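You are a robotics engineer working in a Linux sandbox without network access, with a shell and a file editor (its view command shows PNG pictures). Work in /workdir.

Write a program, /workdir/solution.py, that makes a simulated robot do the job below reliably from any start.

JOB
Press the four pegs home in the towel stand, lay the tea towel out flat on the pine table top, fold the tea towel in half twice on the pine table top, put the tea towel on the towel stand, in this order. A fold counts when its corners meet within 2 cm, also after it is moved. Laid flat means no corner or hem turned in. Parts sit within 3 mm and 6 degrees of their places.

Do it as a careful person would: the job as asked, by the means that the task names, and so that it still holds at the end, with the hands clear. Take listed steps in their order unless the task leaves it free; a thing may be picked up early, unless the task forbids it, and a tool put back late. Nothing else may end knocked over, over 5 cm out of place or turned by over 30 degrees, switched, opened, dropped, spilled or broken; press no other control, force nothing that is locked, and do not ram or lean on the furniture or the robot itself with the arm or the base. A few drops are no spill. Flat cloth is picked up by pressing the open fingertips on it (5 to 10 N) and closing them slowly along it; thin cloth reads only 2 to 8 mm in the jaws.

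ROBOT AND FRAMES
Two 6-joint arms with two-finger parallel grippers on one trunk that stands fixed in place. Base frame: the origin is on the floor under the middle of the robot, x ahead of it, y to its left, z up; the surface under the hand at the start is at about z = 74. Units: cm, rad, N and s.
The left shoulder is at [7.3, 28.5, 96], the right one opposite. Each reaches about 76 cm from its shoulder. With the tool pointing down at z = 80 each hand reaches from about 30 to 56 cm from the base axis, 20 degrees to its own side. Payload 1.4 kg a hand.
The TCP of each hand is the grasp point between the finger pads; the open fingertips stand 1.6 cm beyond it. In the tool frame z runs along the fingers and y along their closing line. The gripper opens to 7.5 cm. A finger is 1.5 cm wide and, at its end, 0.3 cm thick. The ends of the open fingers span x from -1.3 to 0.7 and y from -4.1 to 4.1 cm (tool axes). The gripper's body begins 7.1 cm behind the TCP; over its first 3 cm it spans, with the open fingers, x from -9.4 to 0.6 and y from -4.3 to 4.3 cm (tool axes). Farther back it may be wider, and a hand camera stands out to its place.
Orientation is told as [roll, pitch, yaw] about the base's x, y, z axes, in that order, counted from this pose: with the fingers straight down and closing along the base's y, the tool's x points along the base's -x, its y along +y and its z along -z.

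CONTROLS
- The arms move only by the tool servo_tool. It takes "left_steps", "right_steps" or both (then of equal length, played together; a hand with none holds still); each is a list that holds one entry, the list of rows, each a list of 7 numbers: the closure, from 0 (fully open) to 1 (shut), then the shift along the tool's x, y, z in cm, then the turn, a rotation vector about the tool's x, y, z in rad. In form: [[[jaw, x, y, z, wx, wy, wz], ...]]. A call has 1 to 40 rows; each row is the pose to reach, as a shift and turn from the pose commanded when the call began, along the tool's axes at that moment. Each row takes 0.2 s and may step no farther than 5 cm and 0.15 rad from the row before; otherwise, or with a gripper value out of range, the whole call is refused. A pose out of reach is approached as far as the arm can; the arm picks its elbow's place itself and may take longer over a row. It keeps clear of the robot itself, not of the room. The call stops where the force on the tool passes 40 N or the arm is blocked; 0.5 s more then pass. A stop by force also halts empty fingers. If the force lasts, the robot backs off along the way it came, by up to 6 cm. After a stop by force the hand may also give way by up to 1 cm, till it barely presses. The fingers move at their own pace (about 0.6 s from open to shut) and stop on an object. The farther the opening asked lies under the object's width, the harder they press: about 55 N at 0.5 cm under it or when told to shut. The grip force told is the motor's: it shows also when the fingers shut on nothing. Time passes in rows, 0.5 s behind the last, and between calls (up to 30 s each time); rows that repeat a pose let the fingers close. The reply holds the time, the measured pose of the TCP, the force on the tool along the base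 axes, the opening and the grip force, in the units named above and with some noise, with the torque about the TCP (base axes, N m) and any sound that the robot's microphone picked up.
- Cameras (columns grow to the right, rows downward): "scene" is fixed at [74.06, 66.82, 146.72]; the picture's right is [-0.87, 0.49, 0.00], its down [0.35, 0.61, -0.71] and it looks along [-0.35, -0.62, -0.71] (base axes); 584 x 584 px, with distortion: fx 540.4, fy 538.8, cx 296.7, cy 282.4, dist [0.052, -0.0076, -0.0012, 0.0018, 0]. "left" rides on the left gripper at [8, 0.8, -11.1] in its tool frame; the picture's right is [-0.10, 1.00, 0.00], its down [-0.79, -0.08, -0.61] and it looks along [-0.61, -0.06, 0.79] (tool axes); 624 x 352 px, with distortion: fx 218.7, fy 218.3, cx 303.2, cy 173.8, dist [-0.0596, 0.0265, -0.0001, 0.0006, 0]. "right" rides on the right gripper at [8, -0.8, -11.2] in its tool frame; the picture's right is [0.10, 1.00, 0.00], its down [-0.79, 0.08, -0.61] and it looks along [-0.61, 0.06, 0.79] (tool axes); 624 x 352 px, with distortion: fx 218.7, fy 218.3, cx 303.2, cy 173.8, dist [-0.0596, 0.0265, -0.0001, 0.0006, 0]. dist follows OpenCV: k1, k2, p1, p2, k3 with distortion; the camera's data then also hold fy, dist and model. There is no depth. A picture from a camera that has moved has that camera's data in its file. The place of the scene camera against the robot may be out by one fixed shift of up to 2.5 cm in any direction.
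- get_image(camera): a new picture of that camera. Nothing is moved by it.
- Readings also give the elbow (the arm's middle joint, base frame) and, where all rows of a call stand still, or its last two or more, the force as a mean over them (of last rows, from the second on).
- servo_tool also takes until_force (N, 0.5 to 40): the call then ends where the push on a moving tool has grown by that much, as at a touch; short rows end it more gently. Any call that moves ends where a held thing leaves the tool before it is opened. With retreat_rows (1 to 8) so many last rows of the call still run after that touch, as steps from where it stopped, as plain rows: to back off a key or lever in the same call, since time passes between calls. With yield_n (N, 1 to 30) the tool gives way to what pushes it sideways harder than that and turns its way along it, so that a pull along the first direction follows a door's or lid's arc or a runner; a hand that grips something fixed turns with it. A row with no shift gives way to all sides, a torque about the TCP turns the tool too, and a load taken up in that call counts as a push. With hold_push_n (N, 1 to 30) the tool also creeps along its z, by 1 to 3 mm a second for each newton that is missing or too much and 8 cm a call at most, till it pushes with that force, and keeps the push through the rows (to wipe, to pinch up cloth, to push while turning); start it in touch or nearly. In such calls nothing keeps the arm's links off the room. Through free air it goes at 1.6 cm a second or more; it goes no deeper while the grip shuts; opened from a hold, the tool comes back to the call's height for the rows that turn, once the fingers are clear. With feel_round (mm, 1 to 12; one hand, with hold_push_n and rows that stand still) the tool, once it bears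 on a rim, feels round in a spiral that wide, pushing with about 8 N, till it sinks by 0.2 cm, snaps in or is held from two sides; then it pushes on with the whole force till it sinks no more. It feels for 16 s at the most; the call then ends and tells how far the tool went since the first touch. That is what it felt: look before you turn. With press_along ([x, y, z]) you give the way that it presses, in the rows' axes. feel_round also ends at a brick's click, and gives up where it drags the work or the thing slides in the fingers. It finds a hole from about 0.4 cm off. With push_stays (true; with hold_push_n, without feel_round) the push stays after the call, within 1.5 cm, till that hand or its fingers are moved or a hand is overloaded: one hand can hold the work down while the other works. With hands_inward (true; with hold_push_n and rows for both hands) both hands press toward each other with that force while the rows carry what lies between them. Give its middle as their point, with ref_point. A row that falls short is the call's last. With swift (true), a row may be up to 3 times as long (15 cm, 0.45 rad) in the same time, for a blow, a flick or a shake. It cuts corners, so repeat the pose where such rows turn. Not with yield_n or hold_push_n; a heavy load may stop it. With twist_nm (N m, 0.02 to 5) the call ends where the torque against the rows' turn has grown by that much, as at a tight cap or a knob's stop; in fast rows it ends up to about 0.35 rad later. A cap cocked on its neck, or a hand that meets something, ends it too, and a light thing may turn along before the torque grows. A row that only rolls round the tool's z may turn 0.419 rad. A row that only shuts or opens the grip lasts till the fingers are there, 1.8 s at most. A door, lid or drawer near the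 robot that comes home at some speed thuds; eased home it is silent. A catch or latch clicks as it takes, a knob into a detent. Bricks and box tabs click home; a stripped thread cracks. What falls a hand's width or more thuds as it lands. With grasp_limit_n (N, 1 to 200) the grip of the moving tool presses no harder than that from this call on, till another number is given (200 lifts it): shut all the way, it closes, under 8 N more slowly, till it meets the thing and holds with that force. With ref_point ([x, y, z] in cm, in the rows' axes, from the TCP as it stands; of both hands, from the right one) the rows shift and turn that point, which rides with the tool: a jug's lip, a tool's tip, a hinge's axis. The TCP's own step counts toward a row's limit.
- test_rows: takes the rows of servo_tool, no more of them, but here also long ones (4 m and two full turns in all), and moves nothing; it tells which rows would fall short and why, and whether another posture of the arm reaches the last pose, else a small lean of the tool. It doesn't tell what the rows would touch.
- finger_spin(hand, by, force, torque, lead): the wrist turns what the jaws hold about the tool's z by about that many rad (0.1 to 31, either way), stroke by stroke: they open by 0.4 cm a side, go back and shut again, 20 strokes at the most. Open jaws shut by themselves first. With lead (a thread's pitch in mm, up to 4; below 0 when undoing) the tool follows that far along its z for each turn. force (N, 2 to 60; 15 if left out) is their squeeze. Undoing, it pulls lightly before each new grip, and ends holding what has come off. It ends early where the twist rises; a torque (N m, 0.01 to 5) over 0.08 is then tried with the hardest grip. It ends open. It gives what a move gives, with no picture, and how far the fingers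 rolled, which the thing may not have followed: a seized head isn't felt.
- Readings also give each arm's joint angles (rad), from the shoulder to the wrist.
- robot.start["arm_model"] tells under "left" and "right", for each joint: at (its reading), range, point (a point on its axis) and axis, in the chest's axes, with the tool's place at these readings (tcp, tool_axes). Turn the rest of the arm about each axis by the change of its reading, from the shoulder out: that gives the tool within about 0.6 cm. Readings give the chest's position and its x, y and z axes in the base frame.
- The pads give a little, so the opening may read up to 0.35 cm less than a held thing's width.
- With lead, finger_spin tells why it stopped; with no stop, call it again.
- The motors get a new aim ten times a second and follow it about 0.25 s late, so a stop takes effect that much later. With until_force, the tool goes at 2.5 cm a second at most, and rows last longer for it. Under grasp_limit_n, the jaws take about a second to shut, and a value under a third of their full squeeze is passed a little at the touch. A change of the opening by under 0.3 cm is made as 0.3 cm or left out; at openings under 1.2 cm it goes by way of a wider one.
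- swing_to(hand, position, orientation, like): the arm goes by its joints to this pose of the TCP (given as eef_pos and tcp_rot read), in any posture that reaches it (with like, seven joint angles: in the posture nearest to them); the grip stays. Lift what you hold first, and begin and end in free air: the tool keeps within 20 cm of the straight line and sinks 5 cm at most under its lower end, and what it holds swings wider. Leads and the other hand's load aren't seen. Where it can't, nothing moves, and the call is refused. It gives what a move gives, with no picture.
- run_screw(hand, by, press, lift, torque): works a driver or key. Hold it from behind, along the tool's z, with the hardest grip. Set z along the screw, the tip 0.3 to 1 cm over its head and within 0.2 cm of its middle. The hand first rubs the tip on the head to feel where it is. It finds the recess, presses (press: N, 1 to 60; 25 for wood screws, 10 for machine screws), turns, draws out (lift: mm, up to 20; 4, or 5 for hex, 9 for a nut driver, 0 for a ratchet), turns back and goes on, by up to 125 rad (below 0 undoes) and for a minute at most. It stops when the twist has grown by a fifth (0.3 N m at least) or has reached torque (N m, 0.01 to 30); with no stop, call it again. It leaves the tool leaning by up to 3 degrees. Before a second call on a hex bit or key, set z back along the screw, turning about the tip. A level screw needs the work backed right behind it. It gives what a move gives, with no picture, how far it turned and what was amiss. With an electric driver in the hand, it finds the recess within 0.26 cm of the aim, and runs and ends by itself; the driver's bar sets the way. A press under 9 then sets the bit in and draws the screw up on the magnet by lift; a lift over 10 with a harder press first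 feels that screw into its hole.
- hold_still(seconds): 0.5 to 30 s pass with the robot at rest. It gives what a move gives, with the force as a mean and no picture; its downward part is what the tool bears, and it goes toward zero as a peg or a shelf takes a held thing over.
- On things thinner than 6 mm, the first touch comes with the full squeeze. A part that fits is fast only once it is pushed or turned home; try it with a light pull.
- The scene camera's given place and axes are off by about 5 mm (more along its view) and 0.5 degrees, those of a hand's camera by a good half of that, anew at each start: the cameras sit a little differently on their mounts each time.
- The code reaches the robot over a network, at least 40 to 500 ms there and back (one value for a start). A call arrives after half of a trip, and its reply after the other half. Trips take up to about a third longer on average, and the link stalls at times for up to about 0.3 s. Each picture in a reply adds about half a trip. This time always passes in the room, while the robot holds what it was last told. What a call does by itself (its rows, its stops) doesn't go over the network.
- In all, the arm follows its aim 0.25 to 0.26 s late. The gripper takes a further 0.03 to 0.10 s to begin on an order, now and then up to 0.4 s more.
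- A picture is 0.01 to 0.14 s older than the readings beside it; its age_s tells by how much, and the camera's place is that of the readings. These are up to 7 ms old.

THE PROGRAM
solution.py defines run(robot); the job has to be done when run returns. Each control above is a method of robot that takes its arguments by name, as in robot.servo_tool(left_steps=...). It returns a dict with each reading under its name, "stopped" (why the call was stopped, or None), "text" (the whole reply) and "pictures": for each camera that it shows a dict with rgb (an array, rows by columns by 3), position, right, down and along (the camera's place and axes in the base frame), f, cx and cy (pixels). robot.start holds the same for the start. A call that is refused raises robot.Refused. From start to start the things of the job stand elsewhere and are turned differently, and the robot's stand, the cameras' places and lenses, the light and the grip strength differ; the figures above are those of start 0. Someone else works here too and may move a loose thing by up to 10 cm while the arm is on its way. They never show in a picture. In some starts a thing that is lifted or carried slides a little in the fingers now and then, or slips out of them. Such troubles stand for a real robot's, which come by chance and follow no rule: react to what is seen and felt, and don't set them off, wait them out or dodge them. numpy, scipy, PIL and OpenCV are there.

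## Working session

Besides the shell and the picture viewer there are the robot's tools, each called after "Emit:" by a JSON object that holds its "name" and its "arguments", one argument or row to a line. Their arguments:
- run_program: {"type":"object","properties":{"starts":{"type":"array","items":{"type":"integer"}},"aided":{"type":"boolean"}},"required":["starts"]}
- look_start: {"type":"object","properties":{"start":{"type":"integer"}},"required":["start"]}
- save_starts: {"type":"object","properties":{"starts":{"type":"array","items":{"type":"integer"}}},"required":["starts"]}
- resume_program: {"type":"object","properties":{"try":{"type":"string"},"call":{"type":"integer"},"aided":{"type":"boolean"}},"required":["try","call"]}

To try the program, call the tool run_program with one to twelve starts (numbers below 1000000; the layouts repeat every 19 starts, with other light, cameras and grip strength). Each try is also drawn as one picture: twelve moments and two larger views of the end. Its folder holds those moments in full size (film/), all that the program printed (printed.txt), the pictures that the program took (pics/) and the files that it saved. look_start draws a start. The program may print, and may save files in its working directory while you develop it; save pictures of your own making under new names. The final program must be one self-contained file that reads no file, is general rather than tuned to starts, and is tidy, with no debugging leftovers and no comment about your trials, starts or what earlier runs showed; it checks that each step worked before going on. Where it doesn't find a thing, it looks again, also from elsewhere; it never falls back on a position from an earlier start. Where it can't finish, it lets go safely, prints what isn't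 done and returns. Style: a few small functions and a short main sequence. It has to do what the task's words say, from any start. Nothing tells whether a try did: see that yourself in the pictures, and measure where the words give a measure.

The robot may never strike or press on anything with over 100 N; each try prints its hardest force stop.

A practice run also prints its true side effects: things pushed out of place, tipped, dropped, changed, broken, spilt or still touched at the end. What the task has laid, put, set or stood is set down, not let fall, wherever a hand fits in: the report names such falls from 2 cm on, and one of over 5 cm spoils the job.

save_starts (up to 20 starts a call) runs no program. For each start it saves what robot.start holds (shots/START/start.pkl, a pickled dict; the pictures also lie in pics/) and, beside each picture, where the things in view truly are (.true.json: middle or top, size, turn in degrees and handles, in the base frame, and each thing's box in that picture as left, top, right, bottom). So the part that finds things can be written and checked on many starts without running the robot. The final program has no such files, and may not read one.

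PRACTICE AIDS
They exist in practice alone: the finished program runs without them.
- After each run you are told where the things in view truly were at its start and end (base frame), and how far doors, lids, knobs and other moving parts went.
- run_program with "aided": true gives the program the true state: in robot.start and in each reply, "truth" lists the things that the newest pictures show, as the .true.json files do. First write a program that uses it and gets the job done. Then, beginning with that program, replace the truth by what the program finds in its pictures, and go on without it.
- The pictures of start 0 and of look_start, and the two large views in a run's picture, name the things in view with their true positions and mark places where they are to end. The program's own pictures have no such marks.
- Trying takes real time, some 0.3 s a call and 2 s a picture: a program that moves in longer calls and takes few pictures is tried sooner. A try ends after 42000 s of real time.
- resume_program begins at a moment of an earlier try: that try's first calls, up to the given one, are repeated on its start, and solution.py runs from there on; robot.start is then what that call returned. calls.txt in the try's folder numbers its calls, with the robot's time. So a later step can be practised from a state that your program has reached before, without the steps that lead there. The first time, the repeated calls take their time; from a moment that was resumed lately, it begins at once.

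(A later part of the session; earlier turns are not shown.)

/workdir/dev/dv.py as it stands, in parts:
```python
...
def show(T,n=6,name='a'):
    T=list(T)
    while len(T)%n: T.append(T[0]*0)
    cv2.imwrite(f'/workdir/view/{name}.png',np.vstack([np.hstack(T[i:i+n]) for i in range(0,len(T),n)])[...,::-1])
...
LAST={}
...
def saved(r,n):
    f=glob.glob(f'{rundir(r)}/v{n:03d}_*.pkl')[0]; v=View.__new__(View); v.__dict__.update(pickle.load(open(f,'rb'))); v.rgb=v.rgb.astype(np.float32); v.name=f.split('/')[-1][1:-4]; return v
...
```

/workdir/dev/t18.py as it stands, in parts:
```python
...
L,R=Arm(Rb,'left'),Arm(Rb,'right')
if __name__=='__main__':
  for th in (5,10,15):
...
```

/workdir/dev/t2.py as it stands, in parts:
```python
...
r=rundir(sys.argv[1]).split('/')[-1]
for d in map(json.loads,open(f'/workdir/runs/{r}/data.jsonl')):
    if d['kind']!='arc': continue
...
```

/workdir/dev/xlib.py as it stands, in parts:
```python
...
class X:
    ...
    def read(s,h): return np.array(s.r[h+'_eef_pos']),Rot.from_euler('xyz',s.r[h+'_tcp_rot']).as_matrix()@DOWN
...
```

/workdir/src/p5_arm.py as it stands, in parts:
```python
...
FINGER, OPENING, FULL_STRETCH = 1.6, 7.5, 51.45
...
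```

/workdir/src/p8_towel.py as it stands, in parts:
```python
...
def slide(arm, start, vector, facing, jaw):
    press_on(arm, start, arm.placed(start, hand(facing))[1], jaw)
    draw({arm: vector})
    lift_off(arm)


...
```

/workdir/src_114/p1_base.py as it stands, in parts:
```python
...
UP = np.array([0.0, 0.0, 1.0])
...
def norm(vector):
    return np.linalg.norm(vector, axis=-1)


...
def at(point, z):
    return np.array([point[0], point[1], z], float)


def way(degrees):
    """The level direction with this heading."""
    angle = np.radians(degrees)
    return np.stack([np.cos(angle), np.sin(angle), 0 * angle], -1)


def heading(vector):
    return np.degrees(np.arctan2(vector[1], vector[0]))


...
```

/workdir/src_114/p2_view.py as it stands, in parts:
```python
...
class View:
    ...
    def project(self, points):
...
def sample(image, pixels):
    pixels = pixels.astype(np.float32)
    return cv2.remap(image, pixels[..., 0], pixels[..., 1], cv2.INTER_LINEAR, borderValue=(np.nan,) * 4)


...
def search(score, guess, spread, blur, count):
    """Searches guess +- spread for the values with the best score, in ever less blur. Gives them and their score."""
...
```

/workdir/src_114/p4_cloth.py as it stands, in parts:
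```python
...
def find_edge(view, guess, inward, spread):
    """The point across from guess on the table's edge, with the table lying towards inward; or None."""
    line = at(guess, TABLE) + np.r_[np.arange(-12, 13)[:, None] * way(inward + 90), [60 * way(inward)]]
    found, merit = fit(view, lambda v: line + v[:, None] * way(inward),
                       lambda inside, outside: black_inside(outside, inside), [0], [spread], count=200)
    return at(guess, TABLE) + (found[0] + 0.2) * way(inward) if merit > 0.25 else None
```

```bash
cd /workdir; cat > dev/fg.py <<'E'
# fg.py RUNS: single-layer face grips: what was seen, where the corner was, how deep it sits
exec(open('/workdir/dev/dv.py').read())
def g(v): return ' '.join('%5.1f'%x for x in v)
R={}
for run in sys.argv[1:]:
  for f in sorted(glob.glob(f'/workdir/runs/{run}_start*/data.jsonl')):
    D=[json.loads(l) for l in open(f)]; r=f.split('/')[-2]; cnt={'left':0,'right':0}
    for i,d in enumerate(D):
        if d['kind']=='face' and len(d['at'])==1 and len(d['jaws'])<=1:
            cor=[e for e in D[:i] if e['kind']=='corner'][-1]; rc=D[i+1]['r'] if D[i+1]['kind']=='reach' else [9,9]
            flat=any(e['kind']=='flat' for e in D[:i]); key=(d['side'],flat)
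            R.setdefault(key,[]).append((r,[*cor['true'][0],cor['inward'],*d['at'][0],*rc,*(d['jaws'][0] if d['jaws'] else [9,9,9]),d['lean']]))
for key in sorted(R):
    X=np.array([x for _,x in R[key]]); print(key,len(X),'true-found(in,side,z) diag | at(in,side,z) | reach | jaws | lean'); print('   mean',g(X.mean(0))); print('   sd  ',g(X.std(0)))
    for r,x in R[key]:
        if x[11]>-0.85: print('  ',r[9:].ljust(4),g(x))
E
python3 dev/fg.py 107 108 114 119; python3 - <<'E'
exec(open('/workdir/dev/dv.py').read())
print('start | B-C at look | drag D, C | crease L R | AD BC')
for f in sorted(glob.glob(f'/workdir/runs/119_start*/data.jsonl')):
    D=[json.loads(l) for l in open(f)]; r=f.split('/')[-2]; i=[k for k,d in enumerate(D) if d['kind']=='release']; it=[d for d in D if d['kind']=='iron1']
    if not it: continue
    n=D[i[0]]['n']; tw=lambda m:[t for t in saved(r,m).truth if t['name']=='tea towel'][0]
    c0=np.array(tw(n-1)['own_corners']); c1=np.array(tw(n)['own_corners']); t=tw(it[0]['n']); c=np.array(t['own_corners']); crs=heading(c[2]-c[3])+90; M=np.array([way(crs),way(crs+90),UP]).T
    R=(np.array(t['corners'])-c[3])@M; far=R[np.argsort(-R[:,0])[:2]]; far=far[np.argsort(-far[:,1])]
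    print(r[9:],((c0[1]-c0[2])@M)[0].round(1),'|',((c1-c0)@M)[[3,2],0].round(1),'| rel B',((c1[1]-c1[2])@M).round(1),'A',((c1[0]-c1[3])@M).round(1),'|',far[:,0].round(1),'|',it[0]['AD'][:2],it[0]['BC'][:2],D[i[0]]['jaws'][0],D[i[0]]['miss'][:2])
E
```

```text
('left', False) 45 true-found(in,side,z) diag | at(in,side,z) | reach | jaws | lean
   mean  -0.0   0.4   0.3 -44.9  -1.8   0.7   0.3  -0.3  -0.0   0.7  -0.1  -1.2  33.3
   sd     0.2   0.2   0.3   5.1   0.4   0.2   0.3   0.1   0.1   0.4   0.7   0.5   2.8
   145    0.2   0.8   0.5 -45.0  -1.2   0.8   0.5  -0.3   0.1   1.1   0.1  -0.7  37.0
   147    0.1   0.9   0.5 -46.0  -1.3   1.1   0.5  -0.5   0.1   1.3   0.0  -0.2  34.0
   151    0.4   0.7   0.5 -44.0  -1.0   0.6   0.5  -0.2  -0.0   0.7   0.1  -0.8  34.0
   153    0.3   0.6   0.1 -45.0  -1.4   0.6   0.1  -0.2  -0.1  -0.1   0.3  -0.0  28.0
   154    0.0   0.1  -0.9 -41.0  -2.3   0.6  -0.9  -0.3  -0.0   0.5  -4.8   0.8  31.0
   154    0.0   0.2  -0.1 -35.0  -2.2   0.7  -0.1  -0.3  -0.1   0.5  -0.3  -0.7  31.0
('left', True) 50 true-found(in,side,z) diag | at(in,side,z) | reach | jaws | lean
   mean   0.1   0.3   0.3 -31.1  -1.8   0.7   0.3  -0.4  -0.0   0.5  -0.0  -1.6  33.3
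   sd     0.2   0.3   0.4   6.3   0.3   0.3   0.4   0.1   0.1   0.3   0.2   0.2   2.5
('right', False) 45 true-found(in,side,z) diag | at(in,side,z) | reach | jaws | lean
   mean   0.1  -0.1  -0.2  51.0  -2.2   0.1  -0.2  -0.3  -0.0  -0.0  -0.0  -2.0  37.0
   sd     0.3   0.3   0.1   2.4   0.3   0.3   0.1   0.1   0.1   0.4   0.1   0.3   0.0
('right', True) 50 true-found(in,side,z) diag | at(in,side,z) | reach | jaws | lean
   mean   0.1  -0.1   0.1  61.7  -1.6  -0.1   0.1  -0.3  -0.0  -0.1   0.0  -1.5  37.0
   sd     0.2   0.2   0.1   2.3   0.3   0.3   0.1   0.1   0.1   0.3   0.1   0.3   0.0
   112   -0.2   0.1   0.1  60.0  -1.9   0.1   0.1  -0.2   0.1  -0.1   0.1  -0.5  37.0
start | B-C at look | drag D, C | crease L R | AD BC
144 15.5 | [-0.  -0.9] | rel B [1.1 1.2 2.6] A [ 3.5 -0.6  3. ] | [20.3 19.8] | [1.18, 0.29] [1.2, 0.74] [0.69, 0.1, -1.45] [-0.04, 0.08]
145 12.6 | [ 0.6 -2.8] | rel B [3.1 1.3 2.8] A [ 2.8 -0.3  2.7] | [18.9 19.8] | [0.02, -0.32] [0.98, -0.02] [0.1, 0.23, -1.43] [0.15, 0.11]
146 11.5 | [ 0.2 -1.1] | rel B [0.8 1.  3.3] A [ 3.5 -0.7  3. ] | [19.2 19.8] | [0.08, -0.82] [0.66, 0.23] [-0.07, 0.21, -1.93] [0.1, 0.18]
147 12.7 | [ 0.5 -3.4] | rel B [3.9 1.3 3. ] A [ 3.8 -0.2  2.7] | [20.2 19.8] | [1.36, 0.08] [1.54, 1.01] [-0.36, 0.32, -1.04] [0.03, -0.0]
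148 9.9 | [ 0.1 -1.2] | rel B [1.2 1.3 3.4] A [ 3.5 -0.5  3.3] | [19.  19.7] | [0.32, -0.31] [0.6, 0.11] [0.23, 0.3, -2.22] [0.0, 0.21]
149 10.0 | [-0.7 -1. ] | rel B [0.8 1.6 2.9] A [ 4.6 -0.2  3.1] | [19.2 19.8] | [0.47, 0.16] [0.54, 0.6] [0.18, 0.17, -1.69] [-0.06, 0.16]
150 11.8 | [ 0.1 -0.8] | rel B [1.  1.  2.4] A [ 3.1 -0.6  3.1] | [19.6 19.8] | [0.79, 0.17] [1.16, 0.61] [0.15, 0.06, -1.0] [0.17, 0.03]
151 13.8 | [ 0.7 -2.4] | rel B [2.7 1.3 2.9] A [ 2.7 -0.4  2.7] | [19.1 19.7] | [0.2, -0.24] [0.39, 0.37] [-0.0, -0.08, -1.55] [-0.04, 0.12]
152 11.3 | [-0.1 -1.8] | rel B [2.  1.1 2.9] A [ 3.6 -0.7  2.8] | [20.1 19.8] | [0.95, -0.63] [1.48, 0.29] [0.04, 0.03, -1.68] [-0.02, 0.16]
154 13.4 | [ 0.2 -2.8] | rel B [3.2 1.3 3.1] A [ 3.3 -0.3  3.1] | [20.2 19.8] | [1.19, 0.54] [0.82, 1.26] [-0.24, 0.33, -1.6] [0.04, 0.03]
155 10.4 | [ 0.4 -1.3] | rel B [1.6 1.2 3.1] A [ 3.4 -0.1  3.1] | [19.8 19.8] | [0.94, 0.35] [0.81, 0.4] [0.02, 0.34, -1.7] [0.01, 0.12]
```

```bash
cd /workdir; cat > dev/t4.py <<'E'
exec(open('/workdir/dev/dv.py').read())
def rect(v,o,crs,U,W,p=0.08,z=74.2):
    u,w=np.meshgrid(np.arange(*U,p),np.arange(W[1],W[0],-p)); g=o+u[...,None]*way(crs-90)+w[...,None]*way(crs); g[...,2]=z
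    im=np.nan_to_num(sample(v.rgb,v.project(g))).astype(np.uint8).copy()
    t=[t for t in v.truth if t['name']=='tea towel'][0]
    for k,c in zip('ABCD',np.array(t['own_corners'])):
        q=v.slide(c,z)-o; x,y=(q@way(crs-90)-U[0])/p,(W[1]-q@way(crs))/p
        if abs(x)<2000 and abs(y)<2000 and c[2]<78: cv2.circle(im,(int(x),int(y)),2,(0,255,0),-1); cv2.putText(im,k,(int(x)+3,int(y)-3),0,0.4,(0,255,255),1)
    return im
if __name__=='__main__':
  T=[];T2=[]
  for s in sys.argv[2:]:
    r=f'{sys.argv[1]}_start{s}'; D=[json.loads(l) for l in open(f'/workdir/runs/{r}/data.jsonl')]
    n=[d for d in D if d['kind']=='iron1'][0]['n']; v=saved(r,n); c=np.array([t for t in v.truth if t['name']=='tea towel'][0]['own_corners']); crs=heading(c[2]-c[3])+90
    im=rect(v,c[2],crs,(-20,4),(-3,21),0.1); cv2.putText(im,s,(3,13),0,0.5,(0,90,255),1); T.append(im)
    e=[d for d in D if d['kind']=='corner' and d['which']=='BC' and d['n']>n][-1]; v=saved(r,e['n']); c=np.array([t for t in v.truth if t['name']=='tea towel'][0]['own_corners'])
    T2.append(rect(v,c[2],-14,(-20,4),(-4,20),0.1))
  show(T+T2,len(T))
E
python3 dev/t4.py 119 147 152 144 154 151
```

```text
(no output)
```

View /workdir/view/a.png

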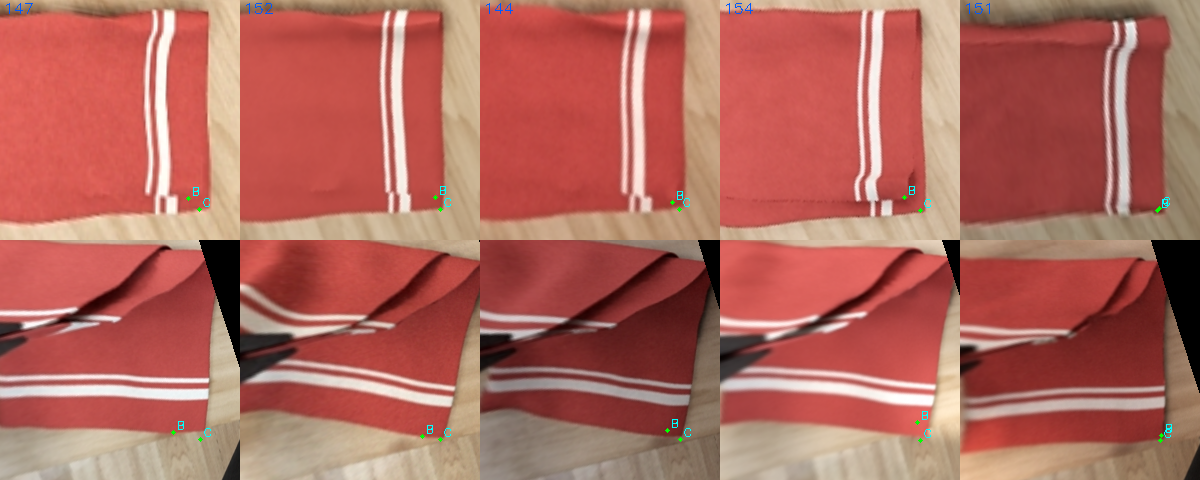

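```bash
cd /workdir; cat > dev/t5.py <<'E'
exec(open('/workdir/dev/dv.py').read())
T=[]
def crop(r,n,label):
    v=saved(r,n); t=[t for t in v.truth if t['name']=='tea towel'][0]; im=v.rgb.astype(np.uint8).copy()
    im=cv2.resize(im[30:230,180:440],None,fx=1.5,fy=1.5,interpolation=cv2.INTER_CUBIC)
    for k,c in zip('ABCD',np.array(t['own_corners'])):
        x,y=(v.project(c)-[180,30])*1.5
        if 0<x<400 and 0<y<300: cv2.circle(im,(int(x),int(y)),2,(0,255,0),-1); cv2.putText(im,k,(int(x)+3,int(y)-3),0,0.4,(0,255,255),1)
    cv2.putText(im,label,(3,13),0,0.5,(0,90,255),1); return im
for s in (154,147,151):
    r=f'119_start{s}'; D=[json.loads(l) for l in open(f'/workdir/runs/{r}/data.jsonl')]
    i=[k for k,d in enumerate(D) if d['kind']=='face' and len(d['jaws'])==4][0]; print(D[i-1],D[i],D[i+2],sep='\n'); T.append(crop(r,D[i+2]['n'],str(s)))
for s in (153,147,146):
    r=f'119_start{s}'; D=[json.loads(l) for l in open(f'/workdir/runs/{r}/data.jsonl')]
    i=[k for k,d in enumerate(D) if d['kind']=='face' and d['side']=='left'][0]; T.append(crop(r,D[i]['n'],str(s)))
for s in (153,147,146):
    r=f'119_start{s}'; D=[json.loads(l) for l in open(f'/workdir/runs/{r}/data.jsonl')]
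    i=[k for k,d in enumerate(D) if d['kind']=='face' and d['side']=='left'][0]; T.append(crop(r,D[i-1]['n'],str(s)))
show(T,3)
E
python3 dev/t5.py
```

```text
{'kind': 'corner', 'n': 158, 'c': 624, 'which': 'ABCD', 'inward': 25, 'found': [27.33, -4.14], 'true': [[0.22, 1.26, 0.2], [1.59, -1.25, 0.1], [0.13, -0.13, -0.1], [0.22, -0.17, 0.3]]}
{'kind': 'face', 'n': 160, 'c': 638, 'side': 'left', 'w': 0.33, 'jaws': [[1.23, -0.13, -2.05], [-1.23, -2.87, 1.88], [-0.31, -0.3, -1.31], [-0.26, -0.21, -1.75]], 'at': [[-1.6, 0.98, 0.2], [0.19, -1.26, 0.1], [-1.45, -0.41, -0.1], [-1.35, -0.44, 0.3]], 'lean': 37}
{'kind': 'corner', 'n': 161, 'c': 640, 'which': 'ABCD', 'inward': 25, 'found': None, 'true': [[0.8, 1.08, 4.9], [0.54, -1.34, 0.1], [0.83, -0.48, 4.2], [0.65, -0.4, 4.6]]}
{'kind': 'corner', 'n': 145, 'c': 561, 'which': 'ABCD', 'inward': 30, 'found': [27.18, -7.58], 'true': [[1.94, 0.71, 0.5], [3.34, 1.75, 0.1], [0.76, 0.47, -0.1], [1.09, 0.04, 0.3]]}
{'kind': 'face', 'n': 147, 'c': 579, 'side': 'left', 'w': 0.32, 'jaws': [[0.35, -0.01, -1.29], [2.22, -3.68, 1.63], [-0.28, -0.2, -1.67], [-0.59, -0.18, -1.66]], 'at': [[-1.11, 0.4, 0.5], [-0.02, 1.77, 0.1], [-2.19, -0.14, -0.1], [-1.76, -0.46, 0.3]], 'lean': 37}
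{'kind': 'corner', 'n': 148, 'c': 581, 'which': 'ABCD', 'inward': 30, 'found': [29.33, -5.23], 'true': [[1.01, -1.59, 4.9], [0.33, 0.65, 0.4], [0.48, -2.1, 5.2], [0.56, -2.37, 5.2]]}
{'kind': 'corner', 'n': 144, 'c': 558, 'which': 'ABCD', 'inward': 34, 'found': [27.16, -8.47], 'true': [[1.1, -0.4, 0.5], [0.9, -0.16, -0.1], [0.77, 0.18, 0.1], [1.4, -0.13, 0.3]]}
{'kind': 'face', 'n': 146, 'c': 573, 'side': 'left', 'w': 0.42, 'jaws': [[-0.89, 0.21, -1.99], [-0.61, -0.15, -1.38], [-0.43, -0.06, -1.94], [-0.51, 0.05, -1.6]], 'at': [[-1.4, -0.94, 0.5], [-1.66, -0.77, -0.1], [-1.9, -0.49, 0.1], [-1.2, -0.58, 0.3]], 'lean': 37}
{'kind': 'corner', 'n': 147, 'c': 575, 'which': 'ABCD', 'inward': 34, 'found': None, 'true': [[1.68, -1.09, 5.1], [1.9, -0.76, 4.5], [1.71, -0.51, 5.0], [1.96, -0.68, 4.7]]}
```

View /workdir/view/a.png

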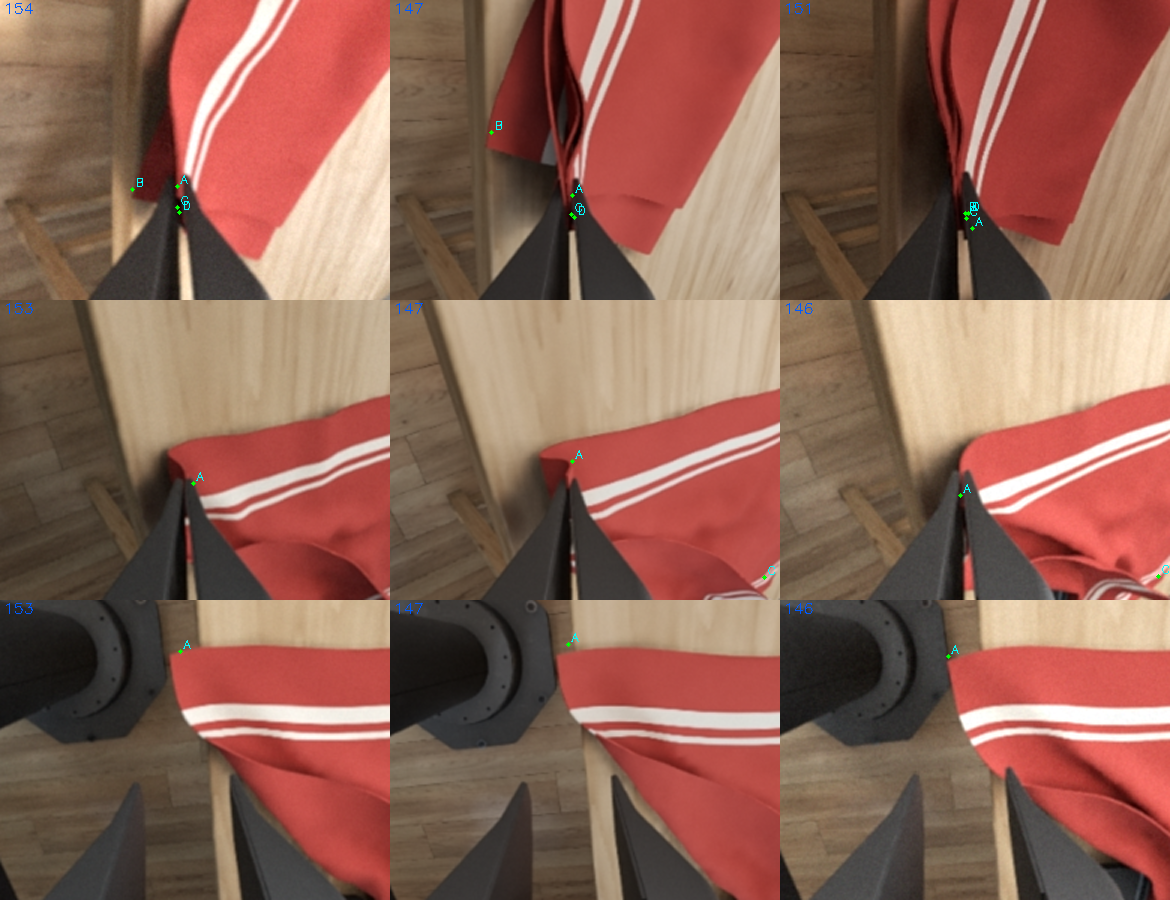

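```bash
cd /workdir; ls -d runs/1[01]*_start* | cut -c6-8 | uniq -c | tr '\n' ' '; cat > dev/gc.py <<'E'
# grip check statistics
exec(open('/workdir/dev/dv.py').read())
def grips(runs):
  for run in runs:
    for f in sorted(glob.glob(f'/workdir/runs/{run}_start*/data.jsonl')):
        r=f.split('/')[-2]
        for d in map(json.loads,open(f)):
            if d['kind']=='face' and d['w']>0.02 and glob.glob(f'/workdir/runs/{r}/v{d["n"]:03d}_*'): yield r,d
def patch(v,P=0.08):
    p,R=v.pose; tip=p+FINGER*R[:,2]; s=-np.sign(R[2,1])   # lower finger's side
    y,z=np.meshgrid(np.arange(-2,5,P),np.arange(6,-2,-P))
    return tip+s*y[...,None]*R[:,1]+z[...,None]*R[:,2],y,z
if __name__=='__main__':
    G=[(r,d) for r,d in grips(sys.argv[2:]) if len(d['at'])==int(sys.argv[1])]
    key=lambda d:max(q[2] for q in d['jaws'])
    G.sort(key=lambda x:-key(x[1])); T=[]
    for r,d in G[:16]+G[16::max(1,(len(G)-16)//16)][:16]:
        v=saved(r,d['n']); g,y,z=patch(v,0.06); im=np.nan_to_num(sample(v.rgb,v.project(g))).astype(np.uint8).copy()
        cv2.putText(im,'%s %s %.1f'%(r[9:],d['side'][0],key(d)),(2,11),0,0.4,(0,255,255),1); T.append(im)
    show(T,8); print(len(G))
E
python3 dev/gc.py 1 105 106 107 108 114 119
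```

```text
      1 100       1 101       1 102      12 103       1 104      12 105      12 106      12 107      12 108       3 109       5 110       3 111       1 112       1 113      12 114       1 115       1 116       1 117       1 118      12 119 275
```

View /workdir/view/a.png

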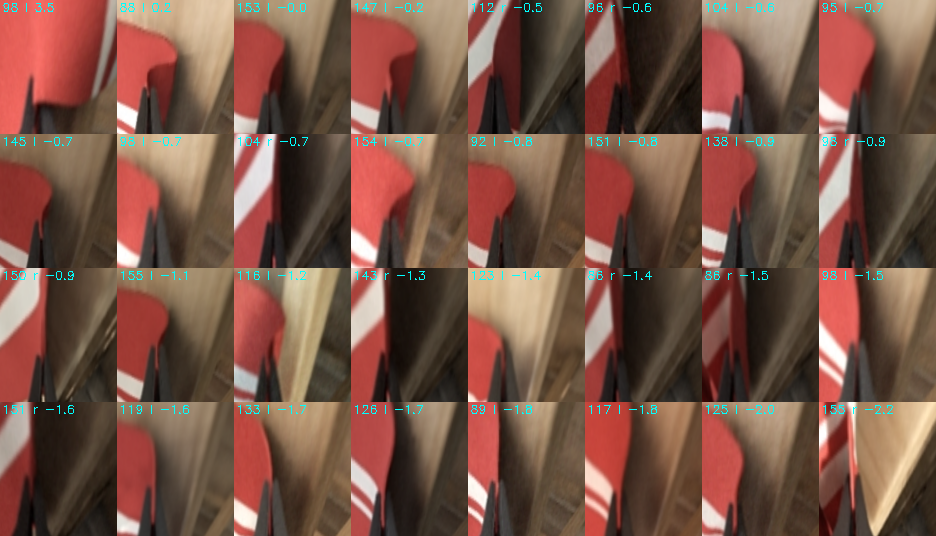

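```bash
cd /workdir; cat >> dev/fg.py <<'E'
X=np.array([x for k in R if k[0]=='left' for _,x in R[k] if x[11]<0.5]); X=X[X[:,6]>-0.6]
names='t_in t_side t_z diag at_in at_side at_z r_in r_side jx jy jz lean'.split()
for cols in ([4],[4,5],[4,5,3],[4,5,3,6,7,12],[0,1,3,6]):
    A=np.c_[X[:,cols],np.ones(len(X))]; b,*_=np.linalg.lstsq(A,X[:,11],rcond=None); print([names[c] for c in cols],b.round(3),'res',(X[:,11]-A@b).std().round(2))
F=np.array([x for _,x in R['left',False]]); F=F[np.argsort(F[:,4])]
print(' '.join('(%.1f %.1f %.1f d%.0f: %.1f)'%(x[4],x[5],x[6],x[3],x[11]) for x in F))
E
python3 dev/fg.py 107 108 114 119 | tail -6
```

```text
['at_in'] [ 0.66 -0.28] res 0.31
['at_in', 'at_side'] [ 0.64  0.18 -0.43] res 0.31
['at_in', 'at_side', 'diag'] [ 0.7   0.33 -0.02 -1.07] res 0.27
['at_in', 'at_side', 'diag', 'at_z', 'r_in', 'lean'] [ 0.71  0.37 -0.02  0.04 -0.07 -0.03 -0.24] res 0.27
['t_in', 't_side', 'diag', 'at_z'] [ 0.39  0.84 -0.02  0.   -2.47] res 0.27
(-2.5 0.4 0.5 d-50: -2.2) (-2.4 0.2 0.7 d-54: -1.5) (-2.4 0.4 0.2 d-54: -1.8) (-2.4 0.7 0.6 d-51: -1.4) (-2.3 0.6 -0.9 d-41: 0.8) (-2.2 0.7 -0.1 d-35: -0.7) (-2.2 0.5 0.4 d-52: -1.4) (-2.1 1.0 0.2 d-54: -1.8) (-2.1 0.8 0.3 d-44: -1.1) (-2.1 1.0 0.3 d-45: -1.0) (-2.0 0.8 0.6 d-36: -1.7) (-2.0 1.0 0.3 d-41: -1.2) (-2.0 0.9 0.7 d-41: -1.3) (-1.9 1.0 0.3 d-39: -1.2) (-1.9 1.2 -0.2 d-56: -2.0) (-1.9 0.7 -0.2 d-41: -1.6) (-1.9 0.3 0.5 d-54: -1.3) (-1.9 0.7 0.0 d-46: -1.4) (-1.9 0.4 0.6 d-43: -1.6) (-1.9 0.8 0.5 d-41: -1.6) (-1.9 0.7 0.7 d-39: -1.7) (-1.8 0.7 -0.2 d-41: -1.2) (-1.8 0.9 0.6 d-44: -1.2) (-1.8 0.7 0.0 d-40: -1.1) (-1.8 0.6 0.6 d-40: -0.9) (-1.8 1.0 0.3 d-43: -0.9) (-1.7 0.6 0.3 d-51: -1.7) (-1.7 0.8 0.0 d-51: -1.6) (-1.7 0.7 0.1 d-44: -1.1) (-1.7 0.5 0.8 d-45: -1.3) (-1.6 1.0 0.2 d-42: -0.9) (-1.6 0.6 0.0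 d-41: -1.5) (-1.5 0.7 0.6 d-43: -1.4) (-1.5 0.9 0.6 d-44: -1.1) (-1.4 0.6 0.3 d-44: -1.1) (-1.4 0.8 0.5 d-45: -1.0) (-1.4 0.7 0.3 d-42: -1.2) (-1.4 0.3 0.7 d-46: -1.1) (-1.4 0.5 0.2 d-54: -1.4) (-1.4 0.6 0.1 d-45: -0.0) (-1.3 1.1 0.5 d-46: -0.2) (-1.3 0.8 0.1 d-42: -1.1) (-1.2 0.7 0.4 d-43: -1.0) (-1.2 0.8 0.5 d-45: -0.7) (-1.0 0.6 0.5 d-44: -0.8)
```

```bash
cd /workdir; cat > dev/eg.py <<'E'
exec(open('/workdir/dev/dv.py').read())
import re
R={}
for run in sys.argv[1:]:
  for f in sorted(glob.glob(f'/workdir/runs/{run}_start*/data.jsonl')):
    D=[json.loads(l) for l in open(f)]; r=f.split('/')[-2]; m=re.search(r'room (\[.*?\]) (\[.*?\])',open(f.replace('data.jsonl','log.txt')).read())
    if not m: continue
    spot,side=map(np.array,map(eval,m.groups())); flat=False
    for i,d in enumerate(D):
        flat|=d['kind']=='flat'
        if d['kind']=='face' and len(d['at']):
            cor=[e for e in D[:i] if e['kind']=='corner'][-1]; v=saved(r,cor['n']); c=at(cor['found'],74); k=len(d['at'])
            nrm,pt,te=(90,side,np.array([0,-45,74])) if d['side']=='right' and k==1 else (0,spot,np.array([29.5,0,74]))
            T=np.array([t for t in v.truth if t['name']=='tea towel'][0]['own_corners']); T=T[norm(T-c)<4]
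            if not len(T): continue
            true=((te-T)@way(nrm)).max(); old=(pt-c)@way(nrm); g=c+old*way(nrm)
            e=find_edge(v,g,nrm,1.2); new=np.nan if e is None else (e-c)@way(nrm)
            R.setdefault((d['side'],k,flat),[]).append([true,old-true,new-true,LAST['m']])
for k in sorted(R):
    X=np.array(R[k]); print(k,len(X),'none',np.isnan(X[:,2]).sum(),'mean',np.nanmean(X,0),'sd',np.nanstd(X,0))
E
python3 dev/eg.py 108 114 119
```

```text
('left', 1, False) 35 none 35 mean [1.87 0.19  nan 0.07] sd [0.49 0.4   nan 0.04]
('left', 1, True) 40 none 40 mean [1.83 0.18  nan 0.09] sd [0.38 0.39  nan 0.05]
('left', 4, True) 31 none 28 mean [ 2.17  0.04 -0.16  0.13] sd [0.39 0.43 0.15 0.08]
('right', 1, False) 34 none 34 mean [2.17 0.03  nan 0.17] sd [0.14 0.09  nan 0.04]
('right', 1, True) 40 none 11 mean [1.72 0.09 0.07 0.27] sd [0.16 0.09 0.07 0.04]
('right', 2, True) 30 none 30 mean [ 2.32 -0.31   nan  0.04] sd [0.27 0.29  nan 0.03]/workdir/dev/eg.py:20: RuntimeWarning: Mean of empty slice
  X=np.array(R[k]); print(k,len(X),'none',np.isnan(X[:,2]).sum(),'mean',np.nanmean(X,0),'sd',np.nanstd(X,0))
numpy/lib/_nanfunctions_impl.py:2015: RuntimeWarning: Degrees of freedom <= 0 for slice.
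  var = nanvar(a, axis=axis, dtype=dtype, out=out, ddof=ddof,
```

```bash
cd /workdir; ls; wc -l src/*.py; cat dev/c.sh; cat build.sh
```

```text
__pycache__
build.sh
dev
pics
runs
shots
solution.py
src
src_108
src_114
start0
view
   79 src/p1_base.py
   99 src/p2_view.py
  148 src/p3_find.py
   81 src/p4_cloth.py
  204 src/p5_arm.py
   86 src/p6_cell.py
  223 src/p7_pegs.py
  490 src/p8_towel.py
   50 src/p9_main.py
 1460 total
#!/bin/bash
# c.sh ["experiment body"]: build src + diagnostics (+ resume experiment)
cd /workdir
if [ -n "$1" ]; then sed -n '1,/^    return cell/p' dev/clib.py > dev/var.py; printf 'def experiment(robot):\n    %s\n' "$1" >> dev/var.py; ./build.sh dev/spy.py dev/var.py; else ./build.sh dev/spy.py; fi
#!/bin/bash
cd /workdir; cat src/p*.py dev/debug.py "$@" > solution.py; python3 -m py_compile solution.py; date
```

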